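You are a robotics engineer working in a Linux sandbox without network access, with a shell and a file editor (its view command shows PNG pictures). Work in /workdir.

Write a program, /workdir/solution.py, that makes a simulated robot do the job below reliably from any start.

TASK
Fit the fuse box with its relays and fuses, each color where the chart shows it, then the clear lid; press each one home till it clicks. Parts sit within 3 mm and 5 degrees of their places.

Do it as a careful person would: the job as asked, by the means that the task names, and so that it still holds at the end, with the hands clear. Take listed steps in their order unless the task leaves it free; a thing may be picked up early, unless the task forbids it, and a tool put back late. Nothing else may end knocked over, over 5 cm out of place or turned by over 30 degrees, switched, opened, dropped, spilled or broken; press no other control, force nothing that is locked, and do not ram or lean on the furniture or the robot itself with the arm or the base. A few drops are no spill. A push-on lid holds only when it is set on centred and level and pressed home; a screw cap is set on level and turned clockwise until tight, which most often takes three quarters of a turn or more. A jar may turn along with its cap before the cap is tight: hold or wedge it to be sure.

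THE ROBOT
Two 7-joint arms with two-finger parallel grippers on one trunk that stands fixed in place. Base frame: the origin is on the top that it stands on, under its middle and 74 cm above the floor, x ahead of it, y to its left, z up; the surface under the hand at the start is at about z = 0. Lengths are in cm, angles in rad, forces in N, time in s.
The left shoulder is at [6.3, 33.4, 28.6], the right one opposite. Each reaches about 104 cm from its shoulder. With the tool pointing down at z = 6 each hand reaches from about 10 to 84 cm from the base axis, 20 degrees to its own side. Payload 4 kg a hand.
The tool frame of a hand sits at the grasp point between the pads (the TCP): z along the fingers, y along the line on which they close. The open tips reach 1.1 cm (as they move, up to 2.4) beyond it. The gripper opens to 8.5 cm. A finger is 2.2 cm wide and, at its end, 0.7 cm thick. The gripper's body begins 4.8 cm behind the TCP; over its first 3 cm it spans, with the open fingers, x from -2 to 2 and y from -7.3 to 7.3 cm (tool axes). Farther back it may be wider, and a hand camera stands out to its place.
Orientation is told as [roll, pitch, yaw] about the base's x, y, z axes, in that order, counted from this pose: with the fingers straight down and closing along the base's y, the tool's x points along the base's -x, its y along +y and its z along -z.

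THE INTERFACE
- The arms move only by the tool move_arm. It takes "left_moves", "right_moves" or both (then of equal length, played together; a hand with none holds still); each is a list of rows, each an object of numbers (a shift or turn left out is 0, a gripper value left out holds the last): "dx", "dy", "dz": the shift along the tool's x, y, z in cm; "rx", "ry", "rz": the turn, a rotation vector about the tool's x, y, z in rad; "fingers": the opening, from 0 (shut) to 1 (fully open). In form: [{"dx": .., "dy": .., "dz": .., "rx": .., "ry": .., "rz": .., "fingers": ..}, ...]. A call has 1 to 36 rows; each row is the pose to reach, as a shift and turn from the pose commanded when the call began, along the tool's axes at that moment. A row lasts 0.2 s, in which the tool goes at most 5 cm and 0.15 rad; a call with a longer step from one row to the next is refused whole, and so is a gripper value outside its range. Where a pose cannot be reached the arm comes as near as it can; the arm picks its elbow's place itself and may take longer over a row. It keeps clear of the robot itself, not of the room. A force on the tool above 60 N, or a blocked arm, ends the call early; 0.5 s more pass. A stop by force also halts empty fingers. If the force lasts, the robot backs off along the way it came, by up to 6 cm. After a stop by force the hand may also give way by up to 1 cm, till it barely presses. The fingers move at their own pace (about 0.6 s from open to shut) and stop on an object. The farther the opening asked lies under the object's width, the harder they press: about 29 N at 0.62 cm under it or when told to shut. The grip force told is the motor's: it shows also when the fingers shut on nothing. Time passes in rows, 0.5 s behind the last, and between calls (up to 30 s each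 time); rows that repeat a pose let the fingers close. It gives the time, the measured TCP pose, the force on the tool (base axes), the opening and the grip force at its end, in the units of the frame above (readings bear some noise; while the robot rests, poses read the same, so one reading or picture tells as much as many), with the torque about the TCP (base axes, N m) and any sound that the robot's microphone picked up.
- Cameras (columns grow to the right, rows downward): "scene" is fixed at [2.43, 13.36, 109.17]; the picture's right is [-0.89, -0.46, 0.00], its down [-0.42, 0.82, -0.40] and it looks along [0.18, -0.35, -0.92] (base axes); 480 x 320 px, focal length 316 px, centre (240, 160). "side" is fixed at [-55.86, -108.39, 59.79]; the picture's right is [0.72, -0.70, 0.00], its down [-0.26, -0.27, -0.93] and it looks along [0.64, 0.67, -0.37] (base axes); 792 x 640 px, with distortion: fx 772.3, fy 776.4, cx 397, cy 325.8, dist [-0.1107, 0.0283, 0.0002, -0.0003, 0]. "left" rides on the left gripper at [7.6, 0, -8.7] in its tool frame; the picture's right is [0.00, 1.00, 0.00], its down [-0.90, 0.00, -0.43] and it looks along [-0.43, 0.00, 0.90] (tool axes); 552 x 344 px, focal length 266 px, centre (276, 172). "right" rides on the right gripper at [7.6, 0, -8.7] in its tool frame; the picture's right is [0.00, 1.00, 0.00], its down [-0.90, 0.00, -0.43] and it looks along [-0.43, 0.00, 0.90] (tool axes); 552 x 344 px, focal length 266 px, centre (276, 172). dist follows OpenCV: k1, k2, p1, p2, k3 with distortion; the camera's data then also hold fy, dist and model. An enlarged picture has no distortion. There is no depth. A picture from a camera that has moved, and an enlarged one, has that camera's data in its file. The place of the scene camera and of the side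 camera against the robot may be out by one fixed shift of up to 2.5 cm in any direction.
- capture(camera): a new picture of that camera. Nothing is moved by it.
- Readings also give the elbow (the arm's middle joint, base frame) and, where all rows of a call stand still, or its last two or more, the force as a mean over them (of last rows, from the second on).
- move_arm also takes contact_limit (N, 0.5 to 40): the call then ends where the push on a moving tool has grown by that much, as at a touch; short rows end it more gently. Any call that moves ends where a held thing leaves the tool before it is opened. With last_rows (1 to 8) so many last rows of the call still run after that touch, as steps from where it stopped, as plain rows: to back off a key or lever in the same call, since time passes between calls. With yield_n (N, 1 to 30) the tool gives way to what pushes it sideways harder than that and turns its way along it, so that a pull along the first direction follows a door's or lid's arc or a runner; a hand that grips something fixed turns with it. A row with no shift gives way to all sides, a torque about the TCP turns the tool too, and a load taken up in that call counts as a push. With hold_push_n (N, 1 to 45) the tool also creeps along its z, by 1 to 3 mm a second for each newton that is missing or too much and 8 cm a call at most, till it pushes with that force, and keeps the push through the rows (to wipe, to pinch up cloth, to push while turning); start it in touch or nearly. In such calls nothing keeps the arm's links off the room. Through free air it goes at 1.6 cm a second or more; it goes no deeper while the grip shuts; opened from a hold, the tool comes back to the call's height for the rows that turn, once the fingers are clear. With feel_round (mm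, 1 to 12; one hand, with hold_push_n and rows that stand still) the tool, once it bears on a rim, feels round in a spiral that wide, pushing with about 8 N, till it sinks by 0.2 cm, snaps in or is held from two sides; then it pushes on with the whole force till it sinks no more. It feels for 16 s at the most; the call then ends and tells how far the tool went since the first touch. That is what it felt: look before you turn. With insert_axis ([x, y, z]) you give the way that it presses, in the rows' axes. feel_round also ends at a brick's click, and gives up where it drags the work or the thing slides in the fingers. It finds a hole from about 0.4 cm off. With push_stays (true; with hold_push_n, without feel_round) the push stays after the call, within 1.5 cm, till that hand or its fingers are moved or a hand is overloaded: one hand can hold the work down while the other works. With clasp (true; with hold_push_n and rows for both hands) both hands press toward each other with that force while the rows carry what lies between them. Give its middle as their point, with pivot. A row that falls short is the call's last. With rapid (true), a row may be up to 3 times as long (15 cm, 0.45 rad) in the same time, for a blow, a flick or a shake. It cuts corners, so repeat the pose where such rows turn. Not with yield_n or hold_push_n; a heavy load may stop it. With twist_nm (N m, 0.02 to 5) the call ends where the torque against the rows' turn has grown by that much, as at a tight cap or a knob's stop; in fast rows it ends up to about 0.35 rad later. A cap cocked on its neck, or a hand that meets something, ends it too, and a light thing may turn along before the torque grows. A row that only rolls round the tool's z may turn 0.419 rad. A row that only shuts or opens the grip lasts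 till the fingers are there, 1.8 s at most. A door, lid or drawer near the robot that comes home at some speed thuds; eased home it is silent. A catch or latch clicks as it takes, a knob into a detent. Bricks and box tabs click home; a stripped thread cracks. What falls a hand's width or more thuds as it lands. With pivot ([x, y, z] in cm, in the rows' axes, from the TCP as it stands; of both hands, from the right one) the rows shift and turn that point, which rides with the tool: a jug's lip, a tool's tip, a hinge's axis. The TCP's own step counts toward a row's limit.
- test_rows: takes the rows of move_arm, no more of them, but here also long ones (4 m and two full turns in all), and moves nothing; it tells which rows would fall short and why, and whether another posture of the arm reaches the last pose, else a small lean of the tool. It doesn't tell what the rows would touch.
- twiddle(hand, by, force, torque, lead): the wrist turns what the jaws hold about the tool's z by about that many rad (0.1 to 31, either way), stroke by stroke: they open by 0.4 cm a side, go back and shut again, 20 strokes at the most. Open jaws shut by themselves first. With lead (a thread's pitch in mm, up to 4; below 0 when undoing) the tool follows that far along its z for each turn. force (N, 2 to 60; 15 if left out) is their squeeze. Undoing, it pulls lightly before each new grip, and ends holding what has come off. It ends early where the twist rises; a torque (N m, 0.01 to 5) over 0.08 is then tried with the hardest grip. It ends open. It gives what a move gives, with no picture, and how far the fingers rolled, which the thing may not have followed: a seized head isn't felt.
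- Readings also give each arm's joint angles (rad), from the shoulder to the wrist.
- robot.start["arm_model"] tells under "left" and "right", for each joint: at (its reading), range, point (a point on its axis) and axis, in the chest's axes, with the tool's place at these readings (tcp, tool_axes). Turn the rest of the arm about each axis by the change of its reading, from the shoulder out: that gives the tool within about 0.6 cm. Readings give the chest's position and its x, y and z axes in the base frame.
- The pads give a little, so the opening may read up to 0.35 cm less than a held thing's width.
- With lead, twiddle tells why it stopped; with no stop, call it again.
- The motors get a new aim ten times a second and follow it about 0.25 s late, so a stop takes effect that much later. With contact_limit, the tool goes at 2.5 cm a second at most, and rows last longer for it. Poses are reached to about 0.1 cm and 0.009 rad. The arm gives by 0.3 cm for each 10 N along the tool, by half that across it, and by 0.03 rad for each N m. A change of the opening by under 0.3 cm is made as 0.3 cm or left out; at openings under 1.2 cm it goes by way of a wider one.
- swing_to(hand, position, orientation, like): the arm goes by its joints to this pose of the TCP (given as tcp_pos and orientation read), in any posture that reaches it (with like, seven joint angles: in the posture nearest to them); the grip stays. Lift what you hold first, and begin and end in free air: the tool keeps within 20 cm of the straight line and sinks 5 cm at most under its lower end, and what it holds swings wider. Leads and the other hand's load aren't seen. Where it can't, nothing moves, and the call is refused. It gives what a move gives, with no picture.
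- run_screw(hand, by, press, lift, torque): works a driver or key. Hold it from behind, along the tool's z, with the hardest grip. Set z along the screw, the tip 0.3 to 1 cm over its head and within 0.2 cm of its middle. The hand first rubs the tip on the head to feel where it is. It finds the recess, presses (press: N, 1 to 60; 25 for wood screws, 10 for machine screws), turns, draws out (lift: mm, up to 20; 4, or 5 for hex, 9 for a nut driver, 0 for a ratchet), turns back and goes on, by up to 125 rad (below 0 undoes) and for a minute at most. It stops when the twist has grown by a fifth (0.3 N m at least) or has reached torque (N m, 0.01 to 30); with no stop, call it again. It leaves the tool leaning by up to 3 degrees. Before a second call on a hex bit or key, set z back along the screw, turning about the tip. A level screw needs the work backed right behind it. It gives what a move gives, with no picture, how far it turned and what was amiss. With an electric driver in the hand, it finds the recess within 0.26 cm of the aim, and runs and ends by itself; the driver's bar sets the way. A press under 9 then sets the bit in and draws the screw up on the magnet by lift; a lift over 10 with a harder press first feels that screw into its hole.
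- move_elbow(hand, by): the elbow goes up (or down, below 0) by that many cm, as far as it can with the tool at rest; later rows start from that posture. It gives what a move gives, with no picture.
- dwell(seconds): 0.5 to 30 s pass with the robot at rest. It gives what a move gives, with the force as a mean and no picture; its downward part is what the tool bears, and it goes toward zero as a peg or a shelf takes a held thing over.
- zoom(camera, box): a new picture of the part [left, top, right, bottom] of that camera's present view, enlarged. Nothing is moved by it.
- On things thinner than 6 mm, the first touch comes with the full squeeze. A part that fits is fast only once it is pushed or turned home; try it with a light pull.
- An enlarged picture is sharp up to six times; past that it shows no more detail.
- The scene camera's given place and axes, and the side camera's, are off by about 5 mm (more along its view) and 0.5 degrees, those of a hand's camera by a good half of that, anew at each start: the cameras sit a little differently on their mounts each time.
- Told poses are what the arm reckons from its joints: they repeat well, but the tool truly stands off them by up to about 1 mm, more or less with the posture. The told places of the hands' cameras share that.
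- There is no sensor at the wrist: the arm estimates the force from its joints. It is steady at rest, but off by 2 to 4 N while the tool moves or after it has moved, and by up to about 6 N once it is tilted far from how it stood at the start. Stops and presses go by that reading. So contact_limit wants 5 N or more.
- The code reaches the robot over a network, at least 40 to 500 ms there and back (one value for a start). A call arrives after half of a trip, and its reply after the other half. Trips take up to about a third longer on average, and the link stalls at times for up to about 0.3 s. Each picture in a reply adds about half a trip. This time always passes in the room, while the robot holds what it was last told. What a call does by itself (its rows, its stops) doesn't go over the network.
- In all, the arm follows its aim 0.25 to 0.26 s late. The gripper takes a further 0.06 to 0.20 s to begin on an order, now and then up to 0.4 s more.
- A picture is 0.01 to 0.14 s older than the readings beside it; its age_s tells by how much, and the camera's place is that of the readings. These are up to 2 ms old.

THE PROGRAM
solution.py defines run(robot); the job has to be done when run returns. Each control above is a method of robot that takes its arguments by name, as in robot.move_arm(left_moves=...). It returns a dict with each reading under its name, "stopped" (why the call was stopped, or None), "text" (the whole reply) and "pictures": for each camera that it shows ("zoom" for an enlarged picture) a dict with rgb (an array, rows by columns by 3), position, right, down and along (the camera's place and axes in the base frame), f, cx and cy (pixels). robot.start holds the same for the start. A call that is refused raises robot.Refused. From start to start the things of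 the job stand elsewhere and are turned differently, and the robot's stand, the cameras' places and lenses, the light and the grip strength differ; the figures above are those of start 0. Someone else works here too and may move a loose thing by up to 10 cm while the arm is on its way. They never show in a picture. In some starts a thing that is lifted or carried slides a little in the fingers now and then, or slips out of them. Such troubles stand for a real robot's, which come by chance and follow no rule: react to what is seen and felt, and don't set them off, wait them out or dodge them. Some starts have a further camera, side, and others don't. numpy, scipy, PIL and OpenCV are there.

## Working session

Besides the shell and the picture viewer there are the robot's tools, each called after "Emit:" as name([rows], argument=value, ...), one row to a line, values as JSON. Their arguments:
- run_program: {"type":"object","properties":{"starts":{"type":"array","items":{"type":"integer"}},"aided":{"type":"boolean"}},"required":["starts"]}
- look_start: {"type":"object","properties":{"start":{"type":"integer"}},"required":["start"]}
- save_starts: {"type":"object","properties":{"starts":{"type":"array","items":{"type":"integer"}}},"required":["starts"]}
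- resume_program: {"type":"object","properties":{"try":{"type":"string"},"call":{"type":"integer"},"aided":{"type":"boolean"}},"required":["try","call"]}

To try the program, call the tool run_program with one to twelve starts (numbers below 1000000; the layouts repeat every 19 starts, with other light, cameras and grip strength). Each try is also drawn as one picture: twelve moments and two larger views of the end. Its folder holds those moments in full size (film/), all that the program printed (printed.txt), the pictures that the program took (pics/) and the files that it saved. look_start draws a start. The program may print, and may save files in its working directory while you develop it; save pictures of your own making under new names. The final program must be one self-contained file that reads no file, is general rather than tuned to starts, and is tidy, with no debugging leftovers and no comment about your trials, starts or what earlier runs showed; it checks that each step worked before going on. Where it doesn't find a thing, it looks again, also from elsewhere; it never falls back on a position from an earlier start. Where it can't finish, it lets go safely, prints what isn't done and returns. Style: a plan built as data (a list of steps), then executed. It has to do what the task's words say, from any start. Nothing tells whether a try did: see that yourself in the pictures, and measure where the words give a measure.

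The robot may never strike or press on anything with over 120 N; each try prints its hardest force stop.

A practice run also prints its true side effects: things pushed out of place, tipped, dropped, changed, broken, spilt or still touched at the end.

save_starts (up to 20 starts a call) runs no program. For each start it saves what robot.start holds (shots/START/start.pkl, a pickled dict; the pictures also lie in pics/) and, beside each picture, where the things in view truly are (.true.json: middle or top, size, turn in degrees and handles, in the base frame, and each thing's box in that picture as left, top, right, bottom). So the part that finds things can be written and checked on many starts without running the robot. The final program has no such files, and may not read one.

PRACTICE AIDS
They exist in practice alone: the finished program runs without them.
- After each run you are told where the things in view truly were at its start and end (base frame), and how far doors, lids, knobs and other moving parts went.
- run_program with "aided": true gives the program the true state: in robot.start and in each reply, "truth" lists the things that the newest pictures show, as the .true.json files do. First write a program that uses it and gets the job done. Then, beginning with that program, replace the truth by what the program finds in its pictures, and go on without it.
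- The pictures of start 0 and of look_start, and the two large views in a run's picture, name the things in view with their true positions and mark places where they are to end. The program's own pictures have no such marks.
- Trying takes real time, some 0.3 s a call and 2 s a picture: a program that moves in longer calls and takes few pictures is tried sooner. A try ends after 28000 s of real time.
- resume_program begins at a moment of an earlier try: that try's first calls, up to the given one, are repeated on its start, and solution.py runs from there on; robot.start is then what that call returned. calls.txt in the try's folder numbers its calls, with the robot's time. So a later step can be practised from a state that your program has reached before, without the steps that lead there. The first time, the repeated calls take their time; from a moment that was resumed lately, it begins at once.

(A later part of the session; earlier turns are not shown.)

```bash
cd /workdir; grep -n "not as it was" solution.py; sed -n 1000,1500p solution.py
```

```text
1956:            raise Trouble(f"the {thing} is not as it was")
1963:            raise Trouble(f"the {thing} is not as it was")
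    def joints(self, hand):
        return np.array(self.readings[hand + "_joint angles"])

    def opening(self, hand):
        return self.readings[hand + "_width"]

    def call(self, control, **arguments):
        try:
            reply = getattr(self.robot, control)(**arguments)
        except self.robot.Refused as refusal:
            raise Trouble(f"{control} was refused: {refusal}") from None
        if "left_tcp_pos" in reply:
            self.readings = reply
        self.clicked |= any(sound in str(reply.get("heard")) for sound in ("click", "snap"))
        return reply

    def shoot(self, camera, point=None, radius=None, wide=None):
        """A picture: the whole view, or enlarged to a radius round a point of the wide picture."""
        if point is None:
            shot = self.call("capture", camera=camera)["pictures"][camera]
        else:
            size = np.array(wide.shape[::-1], float)
            half = size / 2 * np.clip(2 * radius * wide.scale(point) / size[1], 1 / 6, 1)
            middle = np.clip(wide.project(point), half, size - half)
            box = [float(v) for v in np.append(middle - half, middle + half)]
            shot = self.call("zoom", camera=camera, box=box)["pictures"]["zoom"]
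        picture = Picture(shot, self.fix[camera], self.bench.get(camera))
        self.bench[camera] = picture.bench
        return picture

    def swing(self, hand, joints):
        """Go straight by the joints, in pieces that keep the tool near a straight line and are not refused."""
        line = np.linspace(self.joints(hand), joints, 13)
        tools = self.arms[hand].forward(line)[0]
        path, reply = tools[:, :3, 3], None
        stray = np.linalg.norm(path - np.linspace(path[0], path[-1], len(path)), axis=1).max()
        if stray < 12 and path[:, 2].min() > min(path[0, 2], path[-1, 2]) - 3:
            orientation = Rotation.from_matrix((tools[-1] @ DOWN)[:3, :3]).as_euler("xyz")
            with suppress(Trouble):
                reply = self.call("swing_to", hand=hand, position=path[-1].tolist(),
                                  orientation=orientation.tolist(), like=line[-1].tolist())
        if reply:
            self.aim[hand] = self.tool(hand) if reply["stopped"] else tools[-1]
            self.check(hand, tools[-1], reply)
        elif np.abs(line[-1] - line[0]).max() < 0.3:
            self.glide(hand, tools[4::4])
        else:
            self.swing(hand, line[6])
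            self.swing(hand, joints)

    def play(self, hand, path, step=2.0, opening=None, **feel):
        """Send the rows that lead along straight lines through the poses of path."""
        rows, start, last = [], self.aim[hand], np.zeros(6)
        for target in path:
            move = difference(start, target)
            count = max(np.linalg.norm(move[:3] - last[:3]) / step, np.linalg.norm(move[3:] - last[3:]) / 0.1)
            rows += list(np.linspace(last, move, int(count) + 2)[1:])
            last = move
        if len(rows) > 36:
            return self.play(hand, path, step * 1.2, opening, **feel)
        rows = [dict(zip(("dx", "dy", "dz", "rx", "ry", "rz"), map(float, row))) for row in rows]
        if opening is not None:
            rows = [dict(row, fingers=float(np.clip(opening / FULL_OPENING, 0, 1))) for row in rows]
        reply = self.call("move_arm", **{hand + "_moves": rows}, **feel)
        self.aim[hand] = self.tool(hand) if reply["stopped"] or "out of reach" in reply["text"] else path[-1]
        return reply

    def glide(self, hand, path, step=2.0, opening=None, **feel):
        """Go through the poses of path, or with a contact limit up to a touch."""
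        reply = self.play(hand, path, step, opening, **feel)
        if not (feel and "force on the tool changed" in (reply["stopped"] or "")):
            self.check(hand, path[-1], reply)

    def lower(self, hand, tool, step, force, slack=0.25):
        """Go toward a pose below till something is touched; gives how far above it the tool then is.

        A touch more than slack above the pose counts only if it comes again at that height.
        """
        for _ in range(4):
            before = self.tool(hand)[2, 3]
            self.glide(hand, [tool], step, contact_limit=force)
            height = self.tool(hand)[2, 3]
            if height < tool[2, 3] + slack or height > before - 0.12:
                break
        return height - tool[2, 3]

    def feel_in(self, hand, force):
        """Feel round from where the held thing touches till it sinks in, and push it on down."""
        self.call("move_arm", **{hand + "_moves": [{"dz": 0.0}] * 2}, hold_push_n=force, feel_round=5,
                  insert_axis=(-self.aim[hand][2, :3]).tolist())
        self.aim[hand] = self.tool(hand)

    def push(self, hand, force):
        """Push down with up to a force, and ease off again."""
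        start = self.tool(hand)
        if not self.play(hand, [shift(z=-1 - force / 25) @ self.aim[hand]], 0.1, contact_limit=force)["stopped"]:
            self.play(hand, [shift(z=(self.tool(hand) - start)[2, 3]) @ start])

    def check(self, hand, target, reply):
        """Make sure that a move has arrived; what is left of an earlier push only sets the aim right."""
        miss = difference(target, self.tool(hand))
        off = max(np.linalg.norm(miss[:3]) / 0.4, np.linalg.norm(miss[3:]) / 0.025)
        free = np.linalg.norm(reply[hand + "_contact_force"]) < 8
        if free and off > 1:
            self.aim[hand] = self.tool(hand)
        if reply["stopped"] or off > (3.5 if free and "out of reach" not in reply["text"] else 1.2):
            raise Trouble(f"the {hand} hand did not get there: {reply['stopped'] or 'it fell short'}")

    def grip(self, hand, opening):
        """Move the fingers alone; gives the opening at which they stand."""
        self.call("move_arm", **{hand + "_moves": [{"fingers": float(np.clip(opening / FULL_OPENING, 0, 1))}] * 2})
        return self.opening(hand)


# ---------------------------------------------------------------------------- the workplace

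STAND_OFF = 7.5
WORK_SPAN = 61


@dataclass(eq=False)
class Thing:
    """A loose part or the lid.  Until it is measured, only its rough place is known.

    sought: it was found while its colour was missing; dubious: a close look did not show it.
    """

    colour: str
    frame: np.ndarray
    measured: bool = False
    looks: list = field(default_factory=list)
    moves: int = 0
    mishaps: int = 0
    sought: bool = False
    dubious: bool = False

    def __str__(self):
        return "lid" if self.kind is LID else f"{self.colour} {self.kind.name}"

    @property
    def kind(self):
        return KIND_OF[self.colour]

    @property
    def position(self):
        return self.frame[:3, 3]

    @property
    def upright(self):
        return self.measured and self.frame[2, 2] > 0.8

    @property
    def bottom(self):
        return self.frame[2, 3] - np.abs(self.frame[2, :3]) @ self.kind.half - self.kind.pins * self.upright

    def blocks(self):
        half, pins = self.kind.half, self.kind.pins
        if self.kind is LID:
            return [(self.frame, half), (self.frame @ shift(z=-half[2] - pins / 2), (*LID_HALF, pins / 2))]
        if self.measured:
            return [(self.frame @ shift(z=-pins / 2), (half[0], half[1], half[2] + pins / 2))]
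        width = half[2] + pins / 2 + 0.3
        return [(shift(*self.frame[:3, 3]), (width, width, half[1] + 0.2))]


# What a hand holds: the thing, the grasp, and the opening at which the fingers stopped.
Load = namedtuple("Load", "hand thing grasp opening")


def load_balls(kind, held):
    """Balls that cover a thing held at a pose in the tool frame."""
    half, bottom = np.array(kind.half) - 0.4, 0.4 - kind.half[2] - kind.pins
    if kind is LID:
        points = np.vstack([rim(*LID_HALF, 2.5, z) for z in (bottom, -1.3)] + [spread(7, 4, 3.5, -1.3)])
    else:
        points = np.vstack([corners(half), corners(half)[::2] * (1, 1, 0) + (0, 0, bottom)])
    return np.column_stack([carry(held, points), np.full(len(points), 0.5)])


class Workplace:
    """What is known to stand where, and the moves through free air between it."""

    def __init__(self, rig):
        self.rig, self.rng = rig, np.random.default_rng(0)
        self.box = self.chart = None
        self.doubt = 3.5
        self.loose, self.fitted, self.load = [], {}, None
        self.familiar = {hand: [] for hand in HANDS}
        self.bound_for, self.shunned = None, []
        self.fence_in(turn("z", np.pi / 2), 0)

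    def fence_in(self, frame, span):
        """Fence the arms in along a frame's x, where walls may stand: to a span, or the room they began in."""
        arms, inverse = self.rig.arms.values(), np.linalg.inv(frame)
        balls = [arm.balls(arm.home, hand_balls(FULL_OPENING)) for arm in arms]
        along = carry(inverse, np.vstack([centres[0] for centres, _ in balls] + [arm.shoulder for arm in arms]))[:, 0]
        radii = np.concatenate([radii for _, radii in balls] + [(20, 20)])
        self.fence = [(frame @ shift(x=side * (max(span, (side * along + radii).max()) + 50)), (50, 200, 200))
                      for side in (-1, 1)]
        self.rest = {hand: self.rest_posture(arm) for hand, arm in self.rig.arms.items()}

    def rest_posture(self, arm):
        """Folded up over its own socket and turned outward as far as the fence allows."""
        outward = np.sign(arm.shoulder[1])
        postures = np.array([(angle * outward, -0.25, 0, 1.85, 0, np.pi - 1.6, 1.5 * outward)
                             for angle in (0.9, 0.7, 0.5, 0.3)]) * arm.signs
        return postures[(Space(arm, [], self.fence, [], hand_balls(5)).clearance(postures) > 2.3).argmax()]

    def box_blocks(self):
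        if self.box is None:
            return []
        blocks = [(self.box @ shift(z=DECK / 2), np.array([BOX_HALF[0] + 0.15, BOX_HALF[1] + 0.15, DECK / 2])),
                  (self.box @ shift(z=0.6), np.array([13.2, 1.8, 0.65]))]
        return [(frame, half + self.doubt) for frame, half in blocks]

    def chart_blocks(self):
        if self.chart is None:
            return []
        return [(self.chart @ CHART_FACE @ shift(y=-1, z=-7), np.array([21.3, 16.3, 7.3]) + self.doubt)]

    def fitted_blocks(self, colour=None):
        """The fitted things; with a colour, only those that look like it."""
        return [block for thing in self.fitted.values() for block in thing.blocks()
                if colour is None or family(thing.colour) == family(colour)]

    def lid_blocks(self):
        return [block for thing in self.loose if thing.kind is LID for block in thing.blocks()]

    def blocks(self, without=None):
        """All that stands on the bench, as (pose, half sizes)."""
        return (self.fence + MAST_BLOCKS + self.box_blocks() + self.chart_blocks() + self.fitted_blocks()
                + [block for thing in self.loose if thing is not without for block in thing.blocks()])

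    def carried(self):
        """The held thing, where it is now."""
        hand, thing, grasp, _ = self.load
        return Thing(thing.colour, self.rig.tool(hand) @ grasp.held, True)

    def on_box(self, point, margin=0.0):
        return (np.abs(carry(np.linalg.inv(self.box), point)[:2]) < np.add(BOX_HALF, margin)).all()

    def strays(self):
        """The loose things that lie on the box."""
        return [thing for thing in self.loose if self.on_box(thing.position) and thing.position[2] > DECK]

    def in_work_area(self, point, wide=False):
        """Whether a point lies within the fence, between the robot's footing and the chart's back."""
        return (point[0] > (-13 if wide else -4) and carry(np.linalg.inv(self.chart), point)[1] < 12
                and all(block_distance(point, block) > 0 for block in self.fence))

    def free_spots(self, room, without):
        """Spots on the bench between robot, box and chart with so much room, and the room each has."""
        anchors = np.vstack([[arm.shoulder for arm in self.rig.arms.values()], np.zeros(3),
                             carry(self.box, corners((22, 14, 0))), carry(self.chart, corners((21, 9, 0)))])
        hull = cv2.convexHull(np.float32(anchors[:, :2]))
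        spots = spread(51, 60, 3) + (51, 0, 0)
        spots = spots[[cv2.pointPolygonTest(hull, (x, y), True) > 1 for x, y, _ in spots]]
        gaps = np.min([block_distance(spots + UP, block) for block in self.blocks(without) + self.unseen_blocks()]
                      + [rod_distance(spots + UP, *rod) - 7 for rod in self.fixed_rods()], 0)
        return spots[gaps > room], gaps[gaps > room]

    def unseen_blocks(self):
        """Where the hands keep high because what stands there is not known."""
        if self.chart is None:
            return [(shift(), (200, 200, 27.5))]
        line = max([0] + [carry(np.linalg.inv(self.chart), t.frame[:3, 3])[1] for t in self.loose])
        return [(self.chart @ shift(y=line + 64), (150, 50, 12)), (self.chart @ shift(y=line + 74), (150, 50, 32))]

    def fixed_rods(self):
        """The mast and the arms' columns."""
        return MAST_RODS + [arm.rods(self.rest[hand])[0] for hand, arm in self.rig.arms.items()]

    def other_rods(self, hand, resting=True):
        other = HANDS[1 - HANDS.index(hand)]
        return MAST_RODS + self.rig.arms[other].rods(self.rest[other] if resting else self.rig.joints(other))

    def space(self, hand, opening=None, load=None, without=None, resting=True):
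        """An arm's free space with an opening and a load (kind, held); with the present ones if none is given."""
        if opening is None:
            opening = self.rig.opening(hand)
            if self.load and self.load.hand == hand:
                load = self.load.thing.kind, self.load.grasp.held
        balls = hand_balls(opening)
        if load is not None:
            balls = np.vstack([balls, load_balls(*load)])
        return Space(self.rig.arms[hand], self.other_rods(hand, resting), self.blocks(without),
                     self.unseen_blocks(), balls)

    def travel(self, hand, joints):
        """Take an arm to a posture, the other arm resting; tells whether a way was found."""
        self.park(HANDS[1 - HANDS.index(hand)])
        self.bound_for = hand, joints
        return self.follow_route(hand, joints, self.space(hand))

    def route(self, hand, start, goal, space):
        """The postures on a way between two others, or None; they are kept as hints for later ways."""
        route = space.route(start, goal, np.array(self.familiar[hand] + [self.rest[hand]]), self.rng)
        if route is not None:
            self.familiar[hand] = (self.familiar[hand] + [start, *route[:-1]])[-20:]
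        return route

    def follow_route(self, hand, joints, space):
        route = self.route(hand, self.rig.joints(hand), joints, space)
        for posture in [] if route is None else route:
            before = self.rig.joints(hand)
            if np.abs(posture - before).max() > 0.004:
                try:
                    self.rig.swing(hand, posture)
                except Trouble:
                    self.rig.swing(hand, before)
                    raise
        return route is not None

    def park(self, hand):
        arm, joints = self.rig.arms[hand], self.rig.joints(hand)
        if np.abs(arm.forward(joints)[1] - arm.forward(self.rest[hand])[1]).max() > 3:
            if not self.follow_route(hand, self.rest[hand], self.space(hand, resting=False)):
                raise Trouble(f"the {hand} arm finds no way to its rest")

    def effort(self, hand, joints):
        """A measure of the way from the present posture, counting a change of arms."""
        other = HANDS[1 - HANDS.index(hand)]
        way = np.abs(joints - self.rig.joints(hand)) * (1, 1, 0.7, 1, 0.7, 0.7, 0.5)
        change = np.abs(self.rest[other] - self.rig.joints(other))[:4].max()
        return 0.5 * (way.max(1) + change) + self.aversion(hand, joints)

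    def shun(self):
        """Mark the posture last gone to as one that led to trouble, so that the next try differs."""
        if self.bound_for:
            hand, posture = self.bound_for
            self.shunned = self.shunned[-11:] + [(hand, posture, self.rig.arms[hand].forward(posture)[0][0])]
        self.bound_for = None

    def aversion(self, hand, joints):
        """The cost of postures that are like a shunned one, or that bring the fingers to the same place."""
        cost, tools = 0.0, self.rig.arms[hand].forward(joints)[0] if self.shunned else None
        for other, posture, tool in self.shunned:
            cost += 2.0 * (other == hand) * np.clip(2 - np.abs(joints - posture).max(1) / 0.35, 0, 1)
            cost += 1.5 * ((np.abs((tools * tool).sum(1)[:, 1:3]).min(1) > 0.99)
                           & (np.linalg.norm((tools - tool)[:, :3, 3], axis=1) < 0.5))
        return cost

    def trouble_spots(self):
        return [carry(tool, (0, 0, STAND_OFF)) for _, _, tool in self.shunned]

    def reach(self, targets, costs, hands=HANDS):
        """Take the hand that does it most easily to one of some poses; gives that hand."""
        choices = []
        for hand in hands:
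            index, joints, strain = self.rig.arms[hand].postures(targets, (0.0, -0.6, 0.6))
            total = costs[index] + strain + self.effort(hand, joints)
            order = np.argsort(total)[:400]
            if len(order):
                order = order[self.space(hand).clearance(joints[order]) > 1.5]
            choices += [(total[i], hand, joints[i]) for i in order[:6]]
        for _, hand, joints in sorted(choices, key=lambda choice: choice[0]):
            if self.travel(hand, joints):
                return hand
        raise Trouble("no hand gets to where it should look from")

    def view(self, point, distance, cost, size=0.0, without=None):
        """Aim a hand camera at a point; cost rates the unit vectors from the point to the camera."""
        sights = [turn("z", azimuth) @ turn("y", tilt) for tilt in np.arange(0.05, 1.2, 0.2)
                  for azimuth in np.arange(0, 2 * np.pi, np.pi / (8 if tilt > 0.1 else 1))]
        outward = np.array([sight[:3, 2] for sight in sights])
        starts = point + rim(size, size, size or 1)
        eyes = point + distance * outward
        lines = starts[:, None, None] + np.linspace(0.04, 0.8, 30)[:, None] * (eyes[:, None] - starts[:, None, None])
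        gaps = [block_distance(lines, block) for block in self.blocks(without)]
        gaps += [rod_distance(lines, *rod) for rod in self.fixed_rods()]
        costs = cost(outward) + 8 * (np.min(gaps, 0).min(2) < 0).mean(0)
        best = np.argsort(costs)[:45]
        rolls = np.arange(0, 2 * np.pi, np.pi / 6)
        mounts = np.array([shift(z=distance) @ DOWN @ turn("z", roll) @ turn("x", -0.12) @ np.linalg.inv(CAMERA)
                           for roll in rolls])
        targets = np.concatenate([shift(*point) @ sights[i] @ mounts for i in best])
        return self.reach(targets, np.repeat(costs[best], len(rolls)))

    def photo(self, camera, point=None, radius=None, wide=None):
        """A picture in which the pixels that the robot itself covers are marked hidden."""
        picture = self.rig.shoot(camera, point, radius, wide)
        rods = list(MAST_RODS)
        for hand, arm in self.rig.arms.items():
            rods += arm.rods(self.rig.joints(hand))[:3 if hand == camera else 5]
        picture.hidden = picture.cover_rods(rods) | picture.cover_blocks(MAST_BLOCKS)
        if camera in HANDS:
            for points in finger_hulls(self.rig.opening(camera)):
                picture.hidden |= picture.cover(carry(self.rig.tool(camera), points))
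        if self.load:
            picture.hidden |= picture.cover_blocks(self.carried().blocks(), 0.3)
        if self.box is not None:
            picture.mark_deck(self.box)
        return picture


# ---------------------------------------------------------------------------- finding things

VIEW_DISTANCE = {FUSE: 23, RELAY: 23, LID: 32}


def from_above(outward):
    return 4 * (1 - outward[:, 2])


def commonest(looks):
    """The colour seen most often, and among equals the latest."""
    return max(looks[::-1], key=looks.count, default=None)


class Survey:
    """Finds the box, the chart and the loose things, and keeps the workplace's record of them."""

    def __init__(self, place):
        self.place, self.rig = place, place.rig
        self.widths = {hand: {} for hand in HANDS}
        self.boxes, self.mirages = {}, []

    def first_views(self):
        """Pictures that need no knowledge of the bench: the scene, then the hands from high up."""
        yield self.place.photo("scene")
        for x, y in itertools.product((30, 55), (0, 25, -25)):
            try:
                yield self.place.photo(self.place.view(np.array([x, y, 0.0]), 52, from_above))
            except Trouble:
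                continue

    def find_box_and_chart(self):
        pictures, box, chart = [], (None, 0.0), (None, 0.0)
        for picture in self.first_views():
            pictures.append(picture)
            box = max(box, find_box(picture, shift(45, 0), 45), key=lambda found: found[1])
            if box[1] > 0.6:
                chart = max((find_chart(p, box[0], 48, np.pi) for p in pictures), key=lambda found: found[1])
                if chart[1] > 0.4:
                    self.place.box, self.place.chart = box[0], chart[0]
                    self.place.fence_in(box[0], WORK_SPAN)
                    return
        raise Trouble("the box or the chart is not to be seen")

    def marks(self, hand, picture, box, slack):
        """The marks that a picture shows whole."""
        marks = find_marks(picture, box, slack)
        return {i: mark for i, mark in marks.items() if abs(mark[1] - self.widths[hand].get(i, mark[1])) < 0.1}

    def calibrate(self, hand):
        """Learn where an arm reckons the box and how its camera sits, by turning the camera over the deck."""
        place, rig = self.place, self.rig
        leans = [(azimuth, tilt) for tilt in np.arange(0, 0.9, 0.1) for azimuth in np.arange(0, 6.2, np.pi / 6)]
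        targets = [place.box @ shift(z=DECK) @ turn("z", azimuth) @ turn("y", tilt) @ shift(z=17) @ DOWN
                   @ turn("z", roll) for azimuth, tilt in leans for roll in (0, 1.5, 3)]
        place.reach(np.array(targets), np.repeat([8 * tilt for _, tilt in leans], 3), [hand])
        posture, pictures, box = rig.joints(hand), [], place.box
        for roll in np.array([2.2, 0, -2.2]) * (np.sign(posture[6]) or 1):
            posture[6] = roll
            if place.space(hand).clearance(posture)[0] > 0 and place.travel(hand, posture):
                wide = place.photo(hand)
                if not self.boxes and not pictures:
                    rough = find_box(wide, box, 6)[0]
                    box = max(rough, rough @ turn("z", np.pi), key=lambda box: len(find_marks(wide, box, 1.0)))
                pictures.append(place.photo(hand, carry(box, (0, 0, DECK)), 11, wide))
        tool = rig.arms[hand].forward(posture)[0][0]
        for aside in (-5, 5):
            nearer, reached = rig.arms[hand].follow(tool @ shift(-2, aside, 8), posture)
            if reached[0] and place.space(hand).clearance(nearer)[0] > 0 and place.travel(hand, nearer[0]):
                pictures.append(place.photo(hand))
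        for slack in (1.2, 0.4, 0.15):
            views = [(picture, find_marks(picture, box, slack)) for picture in pictures]
            if sum(len(marks) >= 6 for _, marks in views) < 2:
                raise Trouble("the print on the box is not to be made out")
            box, fix, misses = fit_box(views, box, np.eye(4), 1.0, 0.25)
            for picture in pictures:
                picture.frame = picture.told @ fix
        if np.median(misses) > 0.06:
            raise Trouble("the views of the box disagree")
        self.widths[hand] = {i: np.median([marks[i][1] for _, marks in views if i in marks])
                             for i in {i for _, marks in views for i in marks}}
        place.box, self.boxes[hand], rig.fix[hand] = box, box, fix
        place.fence_in(box, WORK_SPAN)

    def locate_box(self, hand, socket):
        """The box as an arm reckons it in its present posture over a socket."""
        place, box = self.place, self.boxes.get(hand, self.place.box)
        wide = place.photo(hand)
        self.note(wide)
        picture = place.photo(hand, carry(box, (0.6 * socket.x, 0.6 * socket.y, DECK)), 8, wide)
        picture.hidden |= picture.cover_blocks(place.fitted_blocks(), 0.15)
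        marks = self.marks(hand, picture, box, 0.35)
        if len(marks) < 3:
            return box
        fitted, _, misses = fit_box([(picture, marks)], box, self.rig.fix[hand], 0.1, 1e-4)
        return fitted if np.median(misses) < 0.06 else box

    def align_scene(self):
        """Shift the scene camera so that it shows the box where the hands found it."""
        place, rig = self.place, self.rig
        wide = place.photo("scene")
        picture = place.photo("scene", carry(place.box, (0, 0, DECK)), 16, wide)
        seen, score = find_box(picture, place.box, 5)
        if score > 0.5:
            picture.frame = shift(*(place.box - seen)[:3, 3]) @ picture.frame
            rig.fix["scene"] = np.linalg.inv(picture.told) @ picture.frame
```

```bash
cd /workdir && sed -n 1500,1900p solution.py
```

```text
            rig.fix["scene"] = np.linalg.inv(picture.told) @ picture.frame
            marks = find_marks(picture, place.box, 0.8)
            if len(marks) >= 8:
                rig.fix["scene"] = fit_box([(picture, marks)], place.box, rig.fix["scene"], 1e-3, 1.5)[1]

    def read_chart(self):
        """The colour for each socket, looking at the least read fields until two views agree on each."""
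        place, tried, looks = self.place, [], [[] for _ in SOCKETS]
        fields = np.array([chart_field(socket).mean(0) for socket in SOCKETS])
        facing = unit((place.chart @ CHART_FACE)[:3, :3] @ (0, 0.5, 1))
        for _ in range(6):
            agreed = np.array([seen.count(commonest(seen)) for seen in looks])
            if agreed.min() > 1:
                break
            point = carry(place.chart, fields[agreed == agreed.min()].mean(0)) + 4.5 * facing
            picture = place.photo(self.fresh_view(point, 38, tried, lambda outward: 6 * (1 - outward @ facing)))
            chart, score = find_chart(picture, place.chart, 12, 0.3)
            if score > 0.45:
                place.chart = chart
                for seen, colour in zip(looks, chart_colours(picture, chart)):
                    seen += [colour] * bool(colour)
        if not all(looks):
            raise Trouble("the chart is not to be read")
        return list(map(commonest, looks))

    def deceptive(self, thing):
        """Whether a thing is seen where the box's print and bolts or the lid's sheen may look like one."""
        place = self.place
        gap = min(block_distance(thing.position, block) for block in place.box_blocks() + place.lid_blocks())
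        return place.on_box(thing.position) or (family(thing.colour) == "gray" and gap < 0.8)

    def sight(self, picture, missing):
        """The things that a picture shows, and for each whether it is seen well enough to go by.

        A missing colour is also sought at the chart's foot, on the lid and among the fitted parts.
        """
        place, seen = self.place, {}
        usual = picture.cover_blocks(place.chart_blocks() + place.fitted_blocks(), 0.6)
        for colour in (*HUE_RANGES, "gray", "black"):
            sought, covered, raised = colour == family(missing), usual, picture.deck
            if sought:
                panel = place.chart @ CHART_FACE, (19, 10.8, 0)
                covered = picture.cover_blocks([panel] + place.fitted_blocks(colour), 0.3)
                raised = raised | picture.cover_blocks([(frame @ shift(z=half[2]), (*half[:2], 0))
                                                        for frame, half in place.lid_blocks()])
            for name, point, yaw, sound, alone in sightings(picture, colour, covered, raised):
                if place.in_work_area(point, alone):
                    seen[Thing(name, planar(*point[:2], yaw, point[2]), sought=sought)] = sound
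        return seen

    def note(self, picture, missing=None):
        """Bring the record of the loose things up to date with a picture."""
        place, seen = self.place, self.sight(picture, missing)
        bare = picture.wood & ~picture.hidden
        for thing in list(place.loose):
            level = {other: picture.onto(picture.project(other.position), thing.position[2])
                     for other in seen if family(other.colour) == family(thing.colour)}
            gaps = {other: np.linalg.norm(point - thing.position) for other, point in level.items()}
            nearest = min(gaps, key=gaps.get, default=None)
            if nearest is None or gaps[nearest] > 1.8 + thing.kind.pins:
                if picture.sample(bare, thing.position + spread(0.8, 0.8, 0.8)).all():
                    place.loose.remove(thing)
            elif seen.pop(nearest) and (not thing.measured or gaps[nearest] > 1.6):
                thing.frame, thing.measured = nearest.frame, False
        for thing in filter(seen.get, seen):
            thing.dubious = any(colour == family(thing.colour) and apart(frame, thing.frame) < 2.5
                                for colour, frame in self.mirages)
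            place.loose.append(thing)
        place.loose = [thing for thing in place.loose if thing.looks or thing.sought or not self.deceptive(thing)]

    def spots(self, near):
        """Places to look at all over the bench, beginning with a point."""
        spots = filter(self.place.in_work_area, spread(37.5, 50, 25) + (42.5, 0, 0))
        return [near * (1, 1, 0)] + sorted(spots, key=lambda spot: np.linalg.norm(spot - near))

    def overlook(self, near, missing=None):
        """Go over the whole bench with the scene camera, the arms out of its way."""
        place = self.place
        for hand in HANDS:
            place.park(hand)
        wide = place.photo("scene")
        for spot in self.spots(near):
            if wide.sample(np.ones(wide.shape), spot + rim(8, 8, 16)).any():
                self.note(place.photo("scene", spot, 19, wide), missing)

    def search(self, done, near, missing=None):
        """Look over the bench, beginning near a point, until done() holds; tells whether it does."""
        place = self.place
        self.overlook(near, missing)
        for distance, spot in itertools.product((42, 30), self.spots(near)):
            if done():
                return True
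            with suppress(Trouble):
                self.note(place.photo(place.view(spot, distance, from_above)), missing)
        return done()

    def dismiss(self, thing, reason):
        """Give up looking at a thing; what is sighted there again counts as dubious."""
        self.mirages.append((family(thing.colour), thing.frame))
        thing.measured, thing.dubious = False, True
        if thing in self.place.loose and self.deceptive(thing):
            self.place.loose.remove(thing)
        raise Trouble(f"the {thing} {reason}")

    def record(self, thing, frame, colours):
        """Enter a thing's measured pose, and the colours that its upward face showed."""
        if any(apart(frame, other) < 2 * half[1] - 0.1 for other, half in self.place.fitted_blocks(thing.colour)):
            thing.frame = frame
            self.dismiss(thing, "is a fitted one")
        thing.looks += filter(None, colours)
        thing.colour = commonest(thing.looks)
        thing.frame, thing.measured, thing.dubious = frame, True, False
        self.place.loose = [other for other in self.place.loose if other is thing
                            or np.linalg.norm(other.position - thing.position) > 1.2]

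    def measure(self, hand, thing):
        """Measure a thing from where a hand is; gives the fit (0 if unseen) and whether its top end is certain."""
        place = self.place
        wide = place.photo(hand)
        before, known = thing.frame, thing.measured
        self.note(wide, thing.colour if thing.sought and not known else None)
        if thing not in place.loose:
            self.dismiss(thing, "is not where it was")
        picture = place.photo(hand, thing.position, 2.2 + max(thing.kind.half), wide)
        ground = thing.bottom if thing.measured else DECK * (thing.position[2] > DECK + thing.kind.pins)
        guess = before if thing.measured else None
        frame, fit, certain = measure(picture, thing.colour, thing.position, ground, guess)
        colour = face_colour(picture, thing.colour, frame) if fit > 0.3 else None
        if colour is None and not (known and fit > 0.4 and apart(frame, before) < 0.4):
            return 0.0, False
        if known and apart(frame, before) < 1.5:
            twins = [np.eye(4), turn("z", np.pi)] + [turn("x", np.pi), turn("y", np.pi)] * (not certain)
            frame = max((frame @ twin for twin in twins), key=lambda twin: (twin * before)[:3, :3].sum())
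        if thing.kind is not LID and frame[2, 2] > 0.9 and reads_backward(picture, thing.kind, frame):
            frame = frame @ turn("z", np.pi)
        self.record(thing, frame, [colour])
        return fit, certain

    def fresh_view(self, point, distance, tried, cost=from_above, without=None):
        """Aim a hand camera at a point from a side that is not yet among those tried; gives that hand."""
        def with_repeats(outward):
            return cost(outward) + sum(4 * (outward @ other > 0.9) for other in tried)

        hand = self.place.view(point, distance, with_repeats, 1.2, without)
        tried.append(unit(carry(self.rig.tool(hand), CAMERA[:3, 3]) - point))
        return hand

    def look_round(self, thing):
        """Measure a thing that may lean or lie on something, by pictures from three sides."""
        place, tried, pictures = self.place, [], []
        point = np.append(thing.position[:2], max(thing.position[2], 3.5))
        for _ in range(3):
            hand = self.fresh_view(point, VIEW_DISTANCE[thing.kind], tried, without=thing)
            pictures.append(place.photo(hand, point, 17 if thing.kind is LID else 5.5, place.photo(hand)))
        if thing.kind is LID:
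            frame, fit = measure_lid(pictures, thing.position, place.box, place.rng)
        else:
            taken = place.box_blocks()[:1] + place.fitted_blocks()
            frame, fit = measure_freely(pictures, thing.colour, thing.position, taken, place.rng)
        colours = [face_colour(picture, thing.colour, frame) for picture in pictures]
        if fit < 0.35 or not any(colours):
            self.dismiss(thing, "is not to be made out")
        self.record(thing, frame, colours)

    def inspect(self, thing):
        """Look closely at a thing, from several sides if need be, until its pose is known."""
        def end_on(outward):
            axis = thing.frame[:3, 2 if thing.measured else 0]
            return from_above(outward) + 12 * np.maximum(0, 0.55 - np.abs(outward @ axis)) * (thing.kind is FUSE)

        def look():
            hand = self.fresh_view(thing.position, VIEW_DISTANCE[thing.kind], tried, end_on, thing)
            return self.measure(hand, thing)

        tried = []
        fit, certain = look()
        if fit < 0.55 or thing.mishaps > 1 or thing in self.place.strays():
            self.look_round(thing)
            certain = thing.kind is not FUSE or thing in self.place.strays()
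        while not certain and len(tried) < 4:
            _, certain = look()

    def check_fitted(self, colours):
        """Count a fitted part as loose if all views show its place empty, or a colour that is wanting elsewhere."""
        def shown(thing):
            top = carry(thing.frame, spread(*thing.kind.half[:2], 0.1, thing.kind.half[2]))
            empty = picture.sample(picture.black & ~picture.hidden, top).mean() > 0.6
            return face_colour(picture, thing.colour, thing.frame) or (None if empty else thing.colour)

        place, tried, doubted = self.place, [], dict.fromkeys(self.place.fitted)
        middle = carry(place.box, (0, 0, DECK))
        while doubted and len(tried) < 3:
            hand = self.fresh_view(middle + UP, 28, tried)
            picture = place.photo(hand, middle, 12, place.photo(hand))
            seen = {socket: shown(place.fitted[socket]) for socket in doubted}
            doubted = {socket: colour for socket, colour in seen.items() if colour != colours[socket]}
        wanting = {colours[socket] for socket in SOCKETS if socket in doubted or socket not in place.fitted}
        for socket, colour in doubted.items():
            if colour is None or colour in wanting:
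                place.loose.append(Thing(colours[socket], place.fitted.pop(socket).frame, sought=True))


# ---------------------------------------------------------------------------- planning a move

# A way to hold a thing: the tool's pose, the thing's pose in the tool, its width, the opening before.
Grasp = namedtuple("Grasp", "tool held width opening cost")
# Take a thing with a grasp, coming from one posture; set it at a goal, coming from another.
Move = namedtuple("Move", "cost hand grasp take goal put")
RELEASE_GAP = 0.7
ON_ANY_SIDE = [ON_WIDE_SIDE @ turn("z", quarter * np.pi / 2) for quarter in range(4)]


def grasps(thing, axes, slants, skews=(0.0,), offsets=((0.0, 0.0),), gap=1.2):
    """Grasps that close along the level ones of a thing's axes; axes and slants map to their costs.

    A slant above zero has the camera on the upper side; a skew turns the thing as the fingers
    shut; an offset moves the pads along the thing and up.
    """
    kind, frame = thing.kind, thing.frame
    up = int(np.abs(frame[2, :3]).argmax())
    normal, half = frame[:3, up] * np.sign(frame[2, up]), kind.half[up]
    level_axes, found = [axis for axis in axes if axis != up and abs(frame[2, axis]) < 0.6], []
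    for axis, sign, slant, (along, higher) in itertools.product(level_axes, (1, -1), slants, offsets):
        across, pins = sign * frame[:3, axis], kind.pins * (axis == 2)
        width, length = 2 * kind.half[axis] + pins, 2 * kind.half[3 - up - axis]
        ahead = 0.45 * abs(np.sin(slant))
        if abs(slant) > 0.6:
            ahead = min(ahead, max(length / 2, 0.7) - 0.25 - PAD_HALF * np.cos(slant))
        height = max(half - kind.grip, 0.2 - half + PAD_HALF * abs(np.sin(slant))) + higher * half
        level = pose(np.column_stack([np.cross(normal, across), across, -normal]),
                     carry(frame, (0, 0, -pins / 2)) + height * normal)
        tool = shift(ahead * np.sign(slant) + along) @ turn("y", slant) @ shift(z=-finger_reach(width))
        held = np.linalg.inv(level @ tool) @ frame
        for skew in skews:
            opening = round(width * np.cos(skew) + min(length, 3.4) * abs(np.sin(skew)) + gap, 1)
            cost = axes[axis] + 6 * abs(across[2]) + slants[slant] + 3 * abs(skew) + abs(along) + 2 * higher
            found.append(Grasp(level @ turn("z", skew) @ tool, held, width, min(opening, FULL_OPENING), cost))
    return found


def top_grasps(thing):
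    """Grasps with which an upright thing can be set in; a little slanted where the arm needs the room."""
    axes = {1: 0} if thing.kind is LID else {0: 0, 1: 0.2}
    return grasps(thing, axes, {0.0: 0}) + grasps(thing, axes, {0.25: 5, -0.25: 5}, offsets=((0.0, 0.2),))


def slanted_grasps(thing):
    """Grasps that allow a quarter turn toward upright; of a lying part, from the side of its top end."""
    found = grasps(thing, {0: 0, 1: 0}, {0.87: 0, 0.97: 0.4, 0.78: 0.4, -0.72: 1.5})
    return [grasp for grasp in found if grasp.held[2, 2] < 0 or thing.frame[2, 2] < -0.5]


def any_grasps(thing, cramped):
    """Grasps good enough to carry a thing elsewhere; with many more where it lies cramped."""
    axes = {0: 2, 1: 0} if thing.kind is LID else {0: 0, 1: 0, 2: 0.7}
    slants = np.arange(-0.8, 1.15, 0.1) if cramped else (0, 0.25, 0.5, 0.75, 0.9, -0.25, -0.5, -0.75)
    slants = {slant: 1.5 * abs(slant) + (slant < -0.01) for slant in slants}
    if not cramped:
        return grasps(thing, axes, slants)
    offsets = list(itertools.product((0.0, 0.6, -0.6), (0.0, 0.35)))
    return grasps(thing, axes, slants, (0.0, 0.2, -0.2, 0.4, -0.4, 0.6, -0.6), offsets, 0.7)


def approach(tools, kind):
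    """The poses by which the hand comes to each of some poses: along its fingers, then straight down."""
    raised = shift(z=1.5 + kind.pins) @ tools
    return np.stack([raised @ shift(z=-STAND_OFF), raised @ shift(z=-STAND_OFF / 2), raised, tools], -3)


class Planner:
    """Finds moves that bring a thing nearer to being fitted."""

    def __init__(self, place):
        self.place, self.rig = place, place.rig

    def entries(self, hand, tools, costs, kind, space, way):
        """Cheapest first: (cost, index, posture) from which a hand gets to one of some poses."""
        roomy = np.flatnonzero(space.room_for_hand(tools) > 0.1)
        paths = approach(tools[roomy], kind)
        index, joints, strain = self.rig.arms[hand].postures(paths[:, 0])
        totals = costs[roomy][index] + strain + way(joints)
        order = np.argsort(totals)
        for start in range(0, len(order), 100):
            some = order[start:start + 100]
            clear = space.stroke(joints[some], paths[index[some], 1:])[1]
            totals[some] += 0.6 * np.maximum(0, 3.5 - space.clearance(joints[some]))
            for i in sorted(some[clear > 0.1], key=totals.item):
                yield totals[i], roomy[index[i]], joints[i]

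    def takes(self, thing, options, without, hands):
        """The best few (cost, hand, grasp, posture) for taking a thing."""
        found = []
        for hand, opening in itertools.product(hands, {grasp.opening for grasp in options}):
            some = [grasp for grasp in options if grasp.opening == opening]
            tools, costs = np.array([grasp.tool for grasp in some]), np.array([grasp.cost for grasp in some])
            space, best = self.place.space(hand, opening, without=without), {}
            for cost, i, joints in self.entries(hand, tools, costs, thing.kind, space,
                                                lambda joints: self.place.effort(hand, joints) * (thing is without)):
                best.setdefault(i, (cost, hand, some[i], joints))
                if len(best) > 5:
                    break
            found += best.values()
        return sorted(found, key=lambda take: take[0])[:24]

    def puts(self, hand, grasp, start, thing, goals, costs, without):
        """Cheapest first: (cost, goal, posture) for setting a held thing at one of some goals."""
        tools = goals @ np.linalg.inv(grasp.held)
        load = None if any(map(self.place.on_box, goals[:1, :3, 3])) else (thing.kind, grasp.held)
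        space = self.place.space(hand, grasp.width + RELEASE_GAP, load, without)
        for cost, i, joints in self.entries(hand, tools, costs, thing.kind, space,
                                            lambda joints: 0.4 * np.abs(joints - start).max(1)
                                            + self.place.aversion(hand, joints)):
            yield cost, goals[i], joints

    def passable(self, thing, move):
        """Whether the arm finds its way to the thing, and with it to the goal."""
        place, hand = self.place, move.hand
        empty = place.space(hand, move.grasp.opening)
        laden = place.space(hand, move.grasp.width, (thing.kind, move.grasp.held), thing)
        return (place.route(hand, self.rig.joints(hand), move.take, empty) is not None
                and place.route(hand, move.take, move.put, laden) is not None)

    def move(self, thing, options, goals, costs, sequel=None):
        """The cheapest move of a thing to one of some goals, or None.

        sequel(thing there, hand) tells what the move after it would cost that hand.
        """
        best, sequels = None, {}
        for cost, hand, grasp, take in self.takes(thing, options, thing, HANDS) if len(goals) else ():
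            if best and cost + costs.min() > best.cost - 0.4:
                break
            found, allowed = best, len(sequels) + 24
            for more, goal, put in self.puts(hand, grasp, take, thing, goals, costs, thing):
                if (found and cost + more > found.cost - 0.3) or len(sequels) > allowed:
                    break
                key = goal.tobytes()
                if key not in sequels:
                    sequels[key] = {h: sequel(Thing(thing.colour, goal, True), h) if sequel else 0 for h in HANDS}
                after = min(max(0, later - 0.8) + 0.8 * (h != hand) for h, later in sequels[key].items())
                if cost + more + after < (found.cost if found else np.inf):
                    found = Move(cost + more + after, hand, grasp, take, goal, put)
            if found is not best and self.passable(thing, found):
                best = found
        return best

    def bench_goals(self, thing, attitudes, avoid=None):
        """Poses at free spots, near the box, handy for the arms and away from a point to avoid; and their costs."""
        room = 10.0 if thing.kind is LID else 3.5
        spots, gaps = self.place.free_spots(room, thing)
        spans = np.array([np.linalg.norm(spots[:, :2] - arm.shoulder[:2], axis=1) for arm in self.rig.arms.values()])
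        costs = (np.linalg.norm(spots - self.place.box[:3, 3], axis=1) / 40
                 + np.linalg.norm(spots - thing.position, axis=1) / 80
                 + np.maximum(0, room + 5 - gaps) / 4 + np.maximum(0, np.abs(spans - 48).min(0) - 8) / 5)
        for spot in self.place.trouble_spots():
            costs += np.linalg.norm(spots[:, :2] - spot[:2], axis=1) < 4
        if avoid is not None:
            away = np.linalg.norm((spots - avoid)[:, :2], axis=1)
            costs += np.maximum(0, room + 18 - away) / 2
            costs[away < np.linalg.norm((thing.position - avoid)[:2]) + 4] = np.inf
        chosen = []
        for i in np.argsort(costs)[:np.isfinite(costs).sum()]:
            if len(chosen) < 16 and all(np.linalg.norm(spots[i] - spots[j]) > 5 for j in chosen):
                chosen.append(i)
        turns = [turn("z", yaw) @ resting(thing.kind, attitude)
                 for attitude in attitudes for yaw in np.arange(0, 6.2, np.pi / 6)]
        goals = np.array([shift(*spots[i]) @ t for i in chosen for t in turns])
        return goals.reshape(-1, 4, 4), np.repeat(costs[chosen], len(turns))

    def relocate(self, thing, sequel=None, avoid=None):
        """A move to a free spot on the bench."""
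        rise = thing.frame[2, 2]
        on_end = [np.eye(4) if rise > 0 else ON_HEAD] if abs(rise) > 0.5 and sequel is None else []
        goals = self.bench_goals(thing, [np.eye(4)] if thing.upright else ON_ANY_SIDE + on_end, avoid)
        return ((thing.mishaps < 3 and self.move(thing, any_grasps(thing, False), *goals, sequel))
                or self.move(thing, any_grasps(thing, True), *goals, sequel))

    def put_aside(self, hand, thing, grasp):
        """A goal on the bench for a thing that is held, and the posture to come from."""
        joints, space = self.rig.joints(hand), self.place.space(hand)
        goals = self.bench_goals(thing, [np.eye(4)] + ON_ANY_SIDE * (thing.kind is not LID))
        for _, goal, posture in itertools.islice(self.puts(hand, grasp, joints, thing, *goals, None), 12):
            if self.place.route(hand, joints, posture, space) is not None:
                return goal, posture
        raise Trouble(f"there is no place to put the {thing}")

    def next_move(self, thing, socket):
        """The next move of a thing on its way to its socket, or None."""
        home = self.place.box @ shift(socket.x, socket.y, socket.kind.seat)
        homes, flips = np.array([home, home @ turn("z", np.pi)]), np.array([0, 0 if thing.kind is LID else 6.0])

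        def seating(there, hand):
            takes = self.takes(there, top_grasps(there), thing, [hand])
            return min((cost + next(self.puts(hand, grasp, take, there, homes, flips, thing), [np.inf])[0] - 0.4
                        for cost, _, grasp, take in takes), default=np.inf)

        def standing(there, hand):
            return min((take[0] for take in self.takes(there, slanted_grasps(there), thing, [hand])), default=np.inf)

        move, settled = None, not (leaning(thing.frame) or thing in self.place.strays())
        if settled and thing.upright:
            move = self.move(thing, top_grasps(thing), homes, flips)
```

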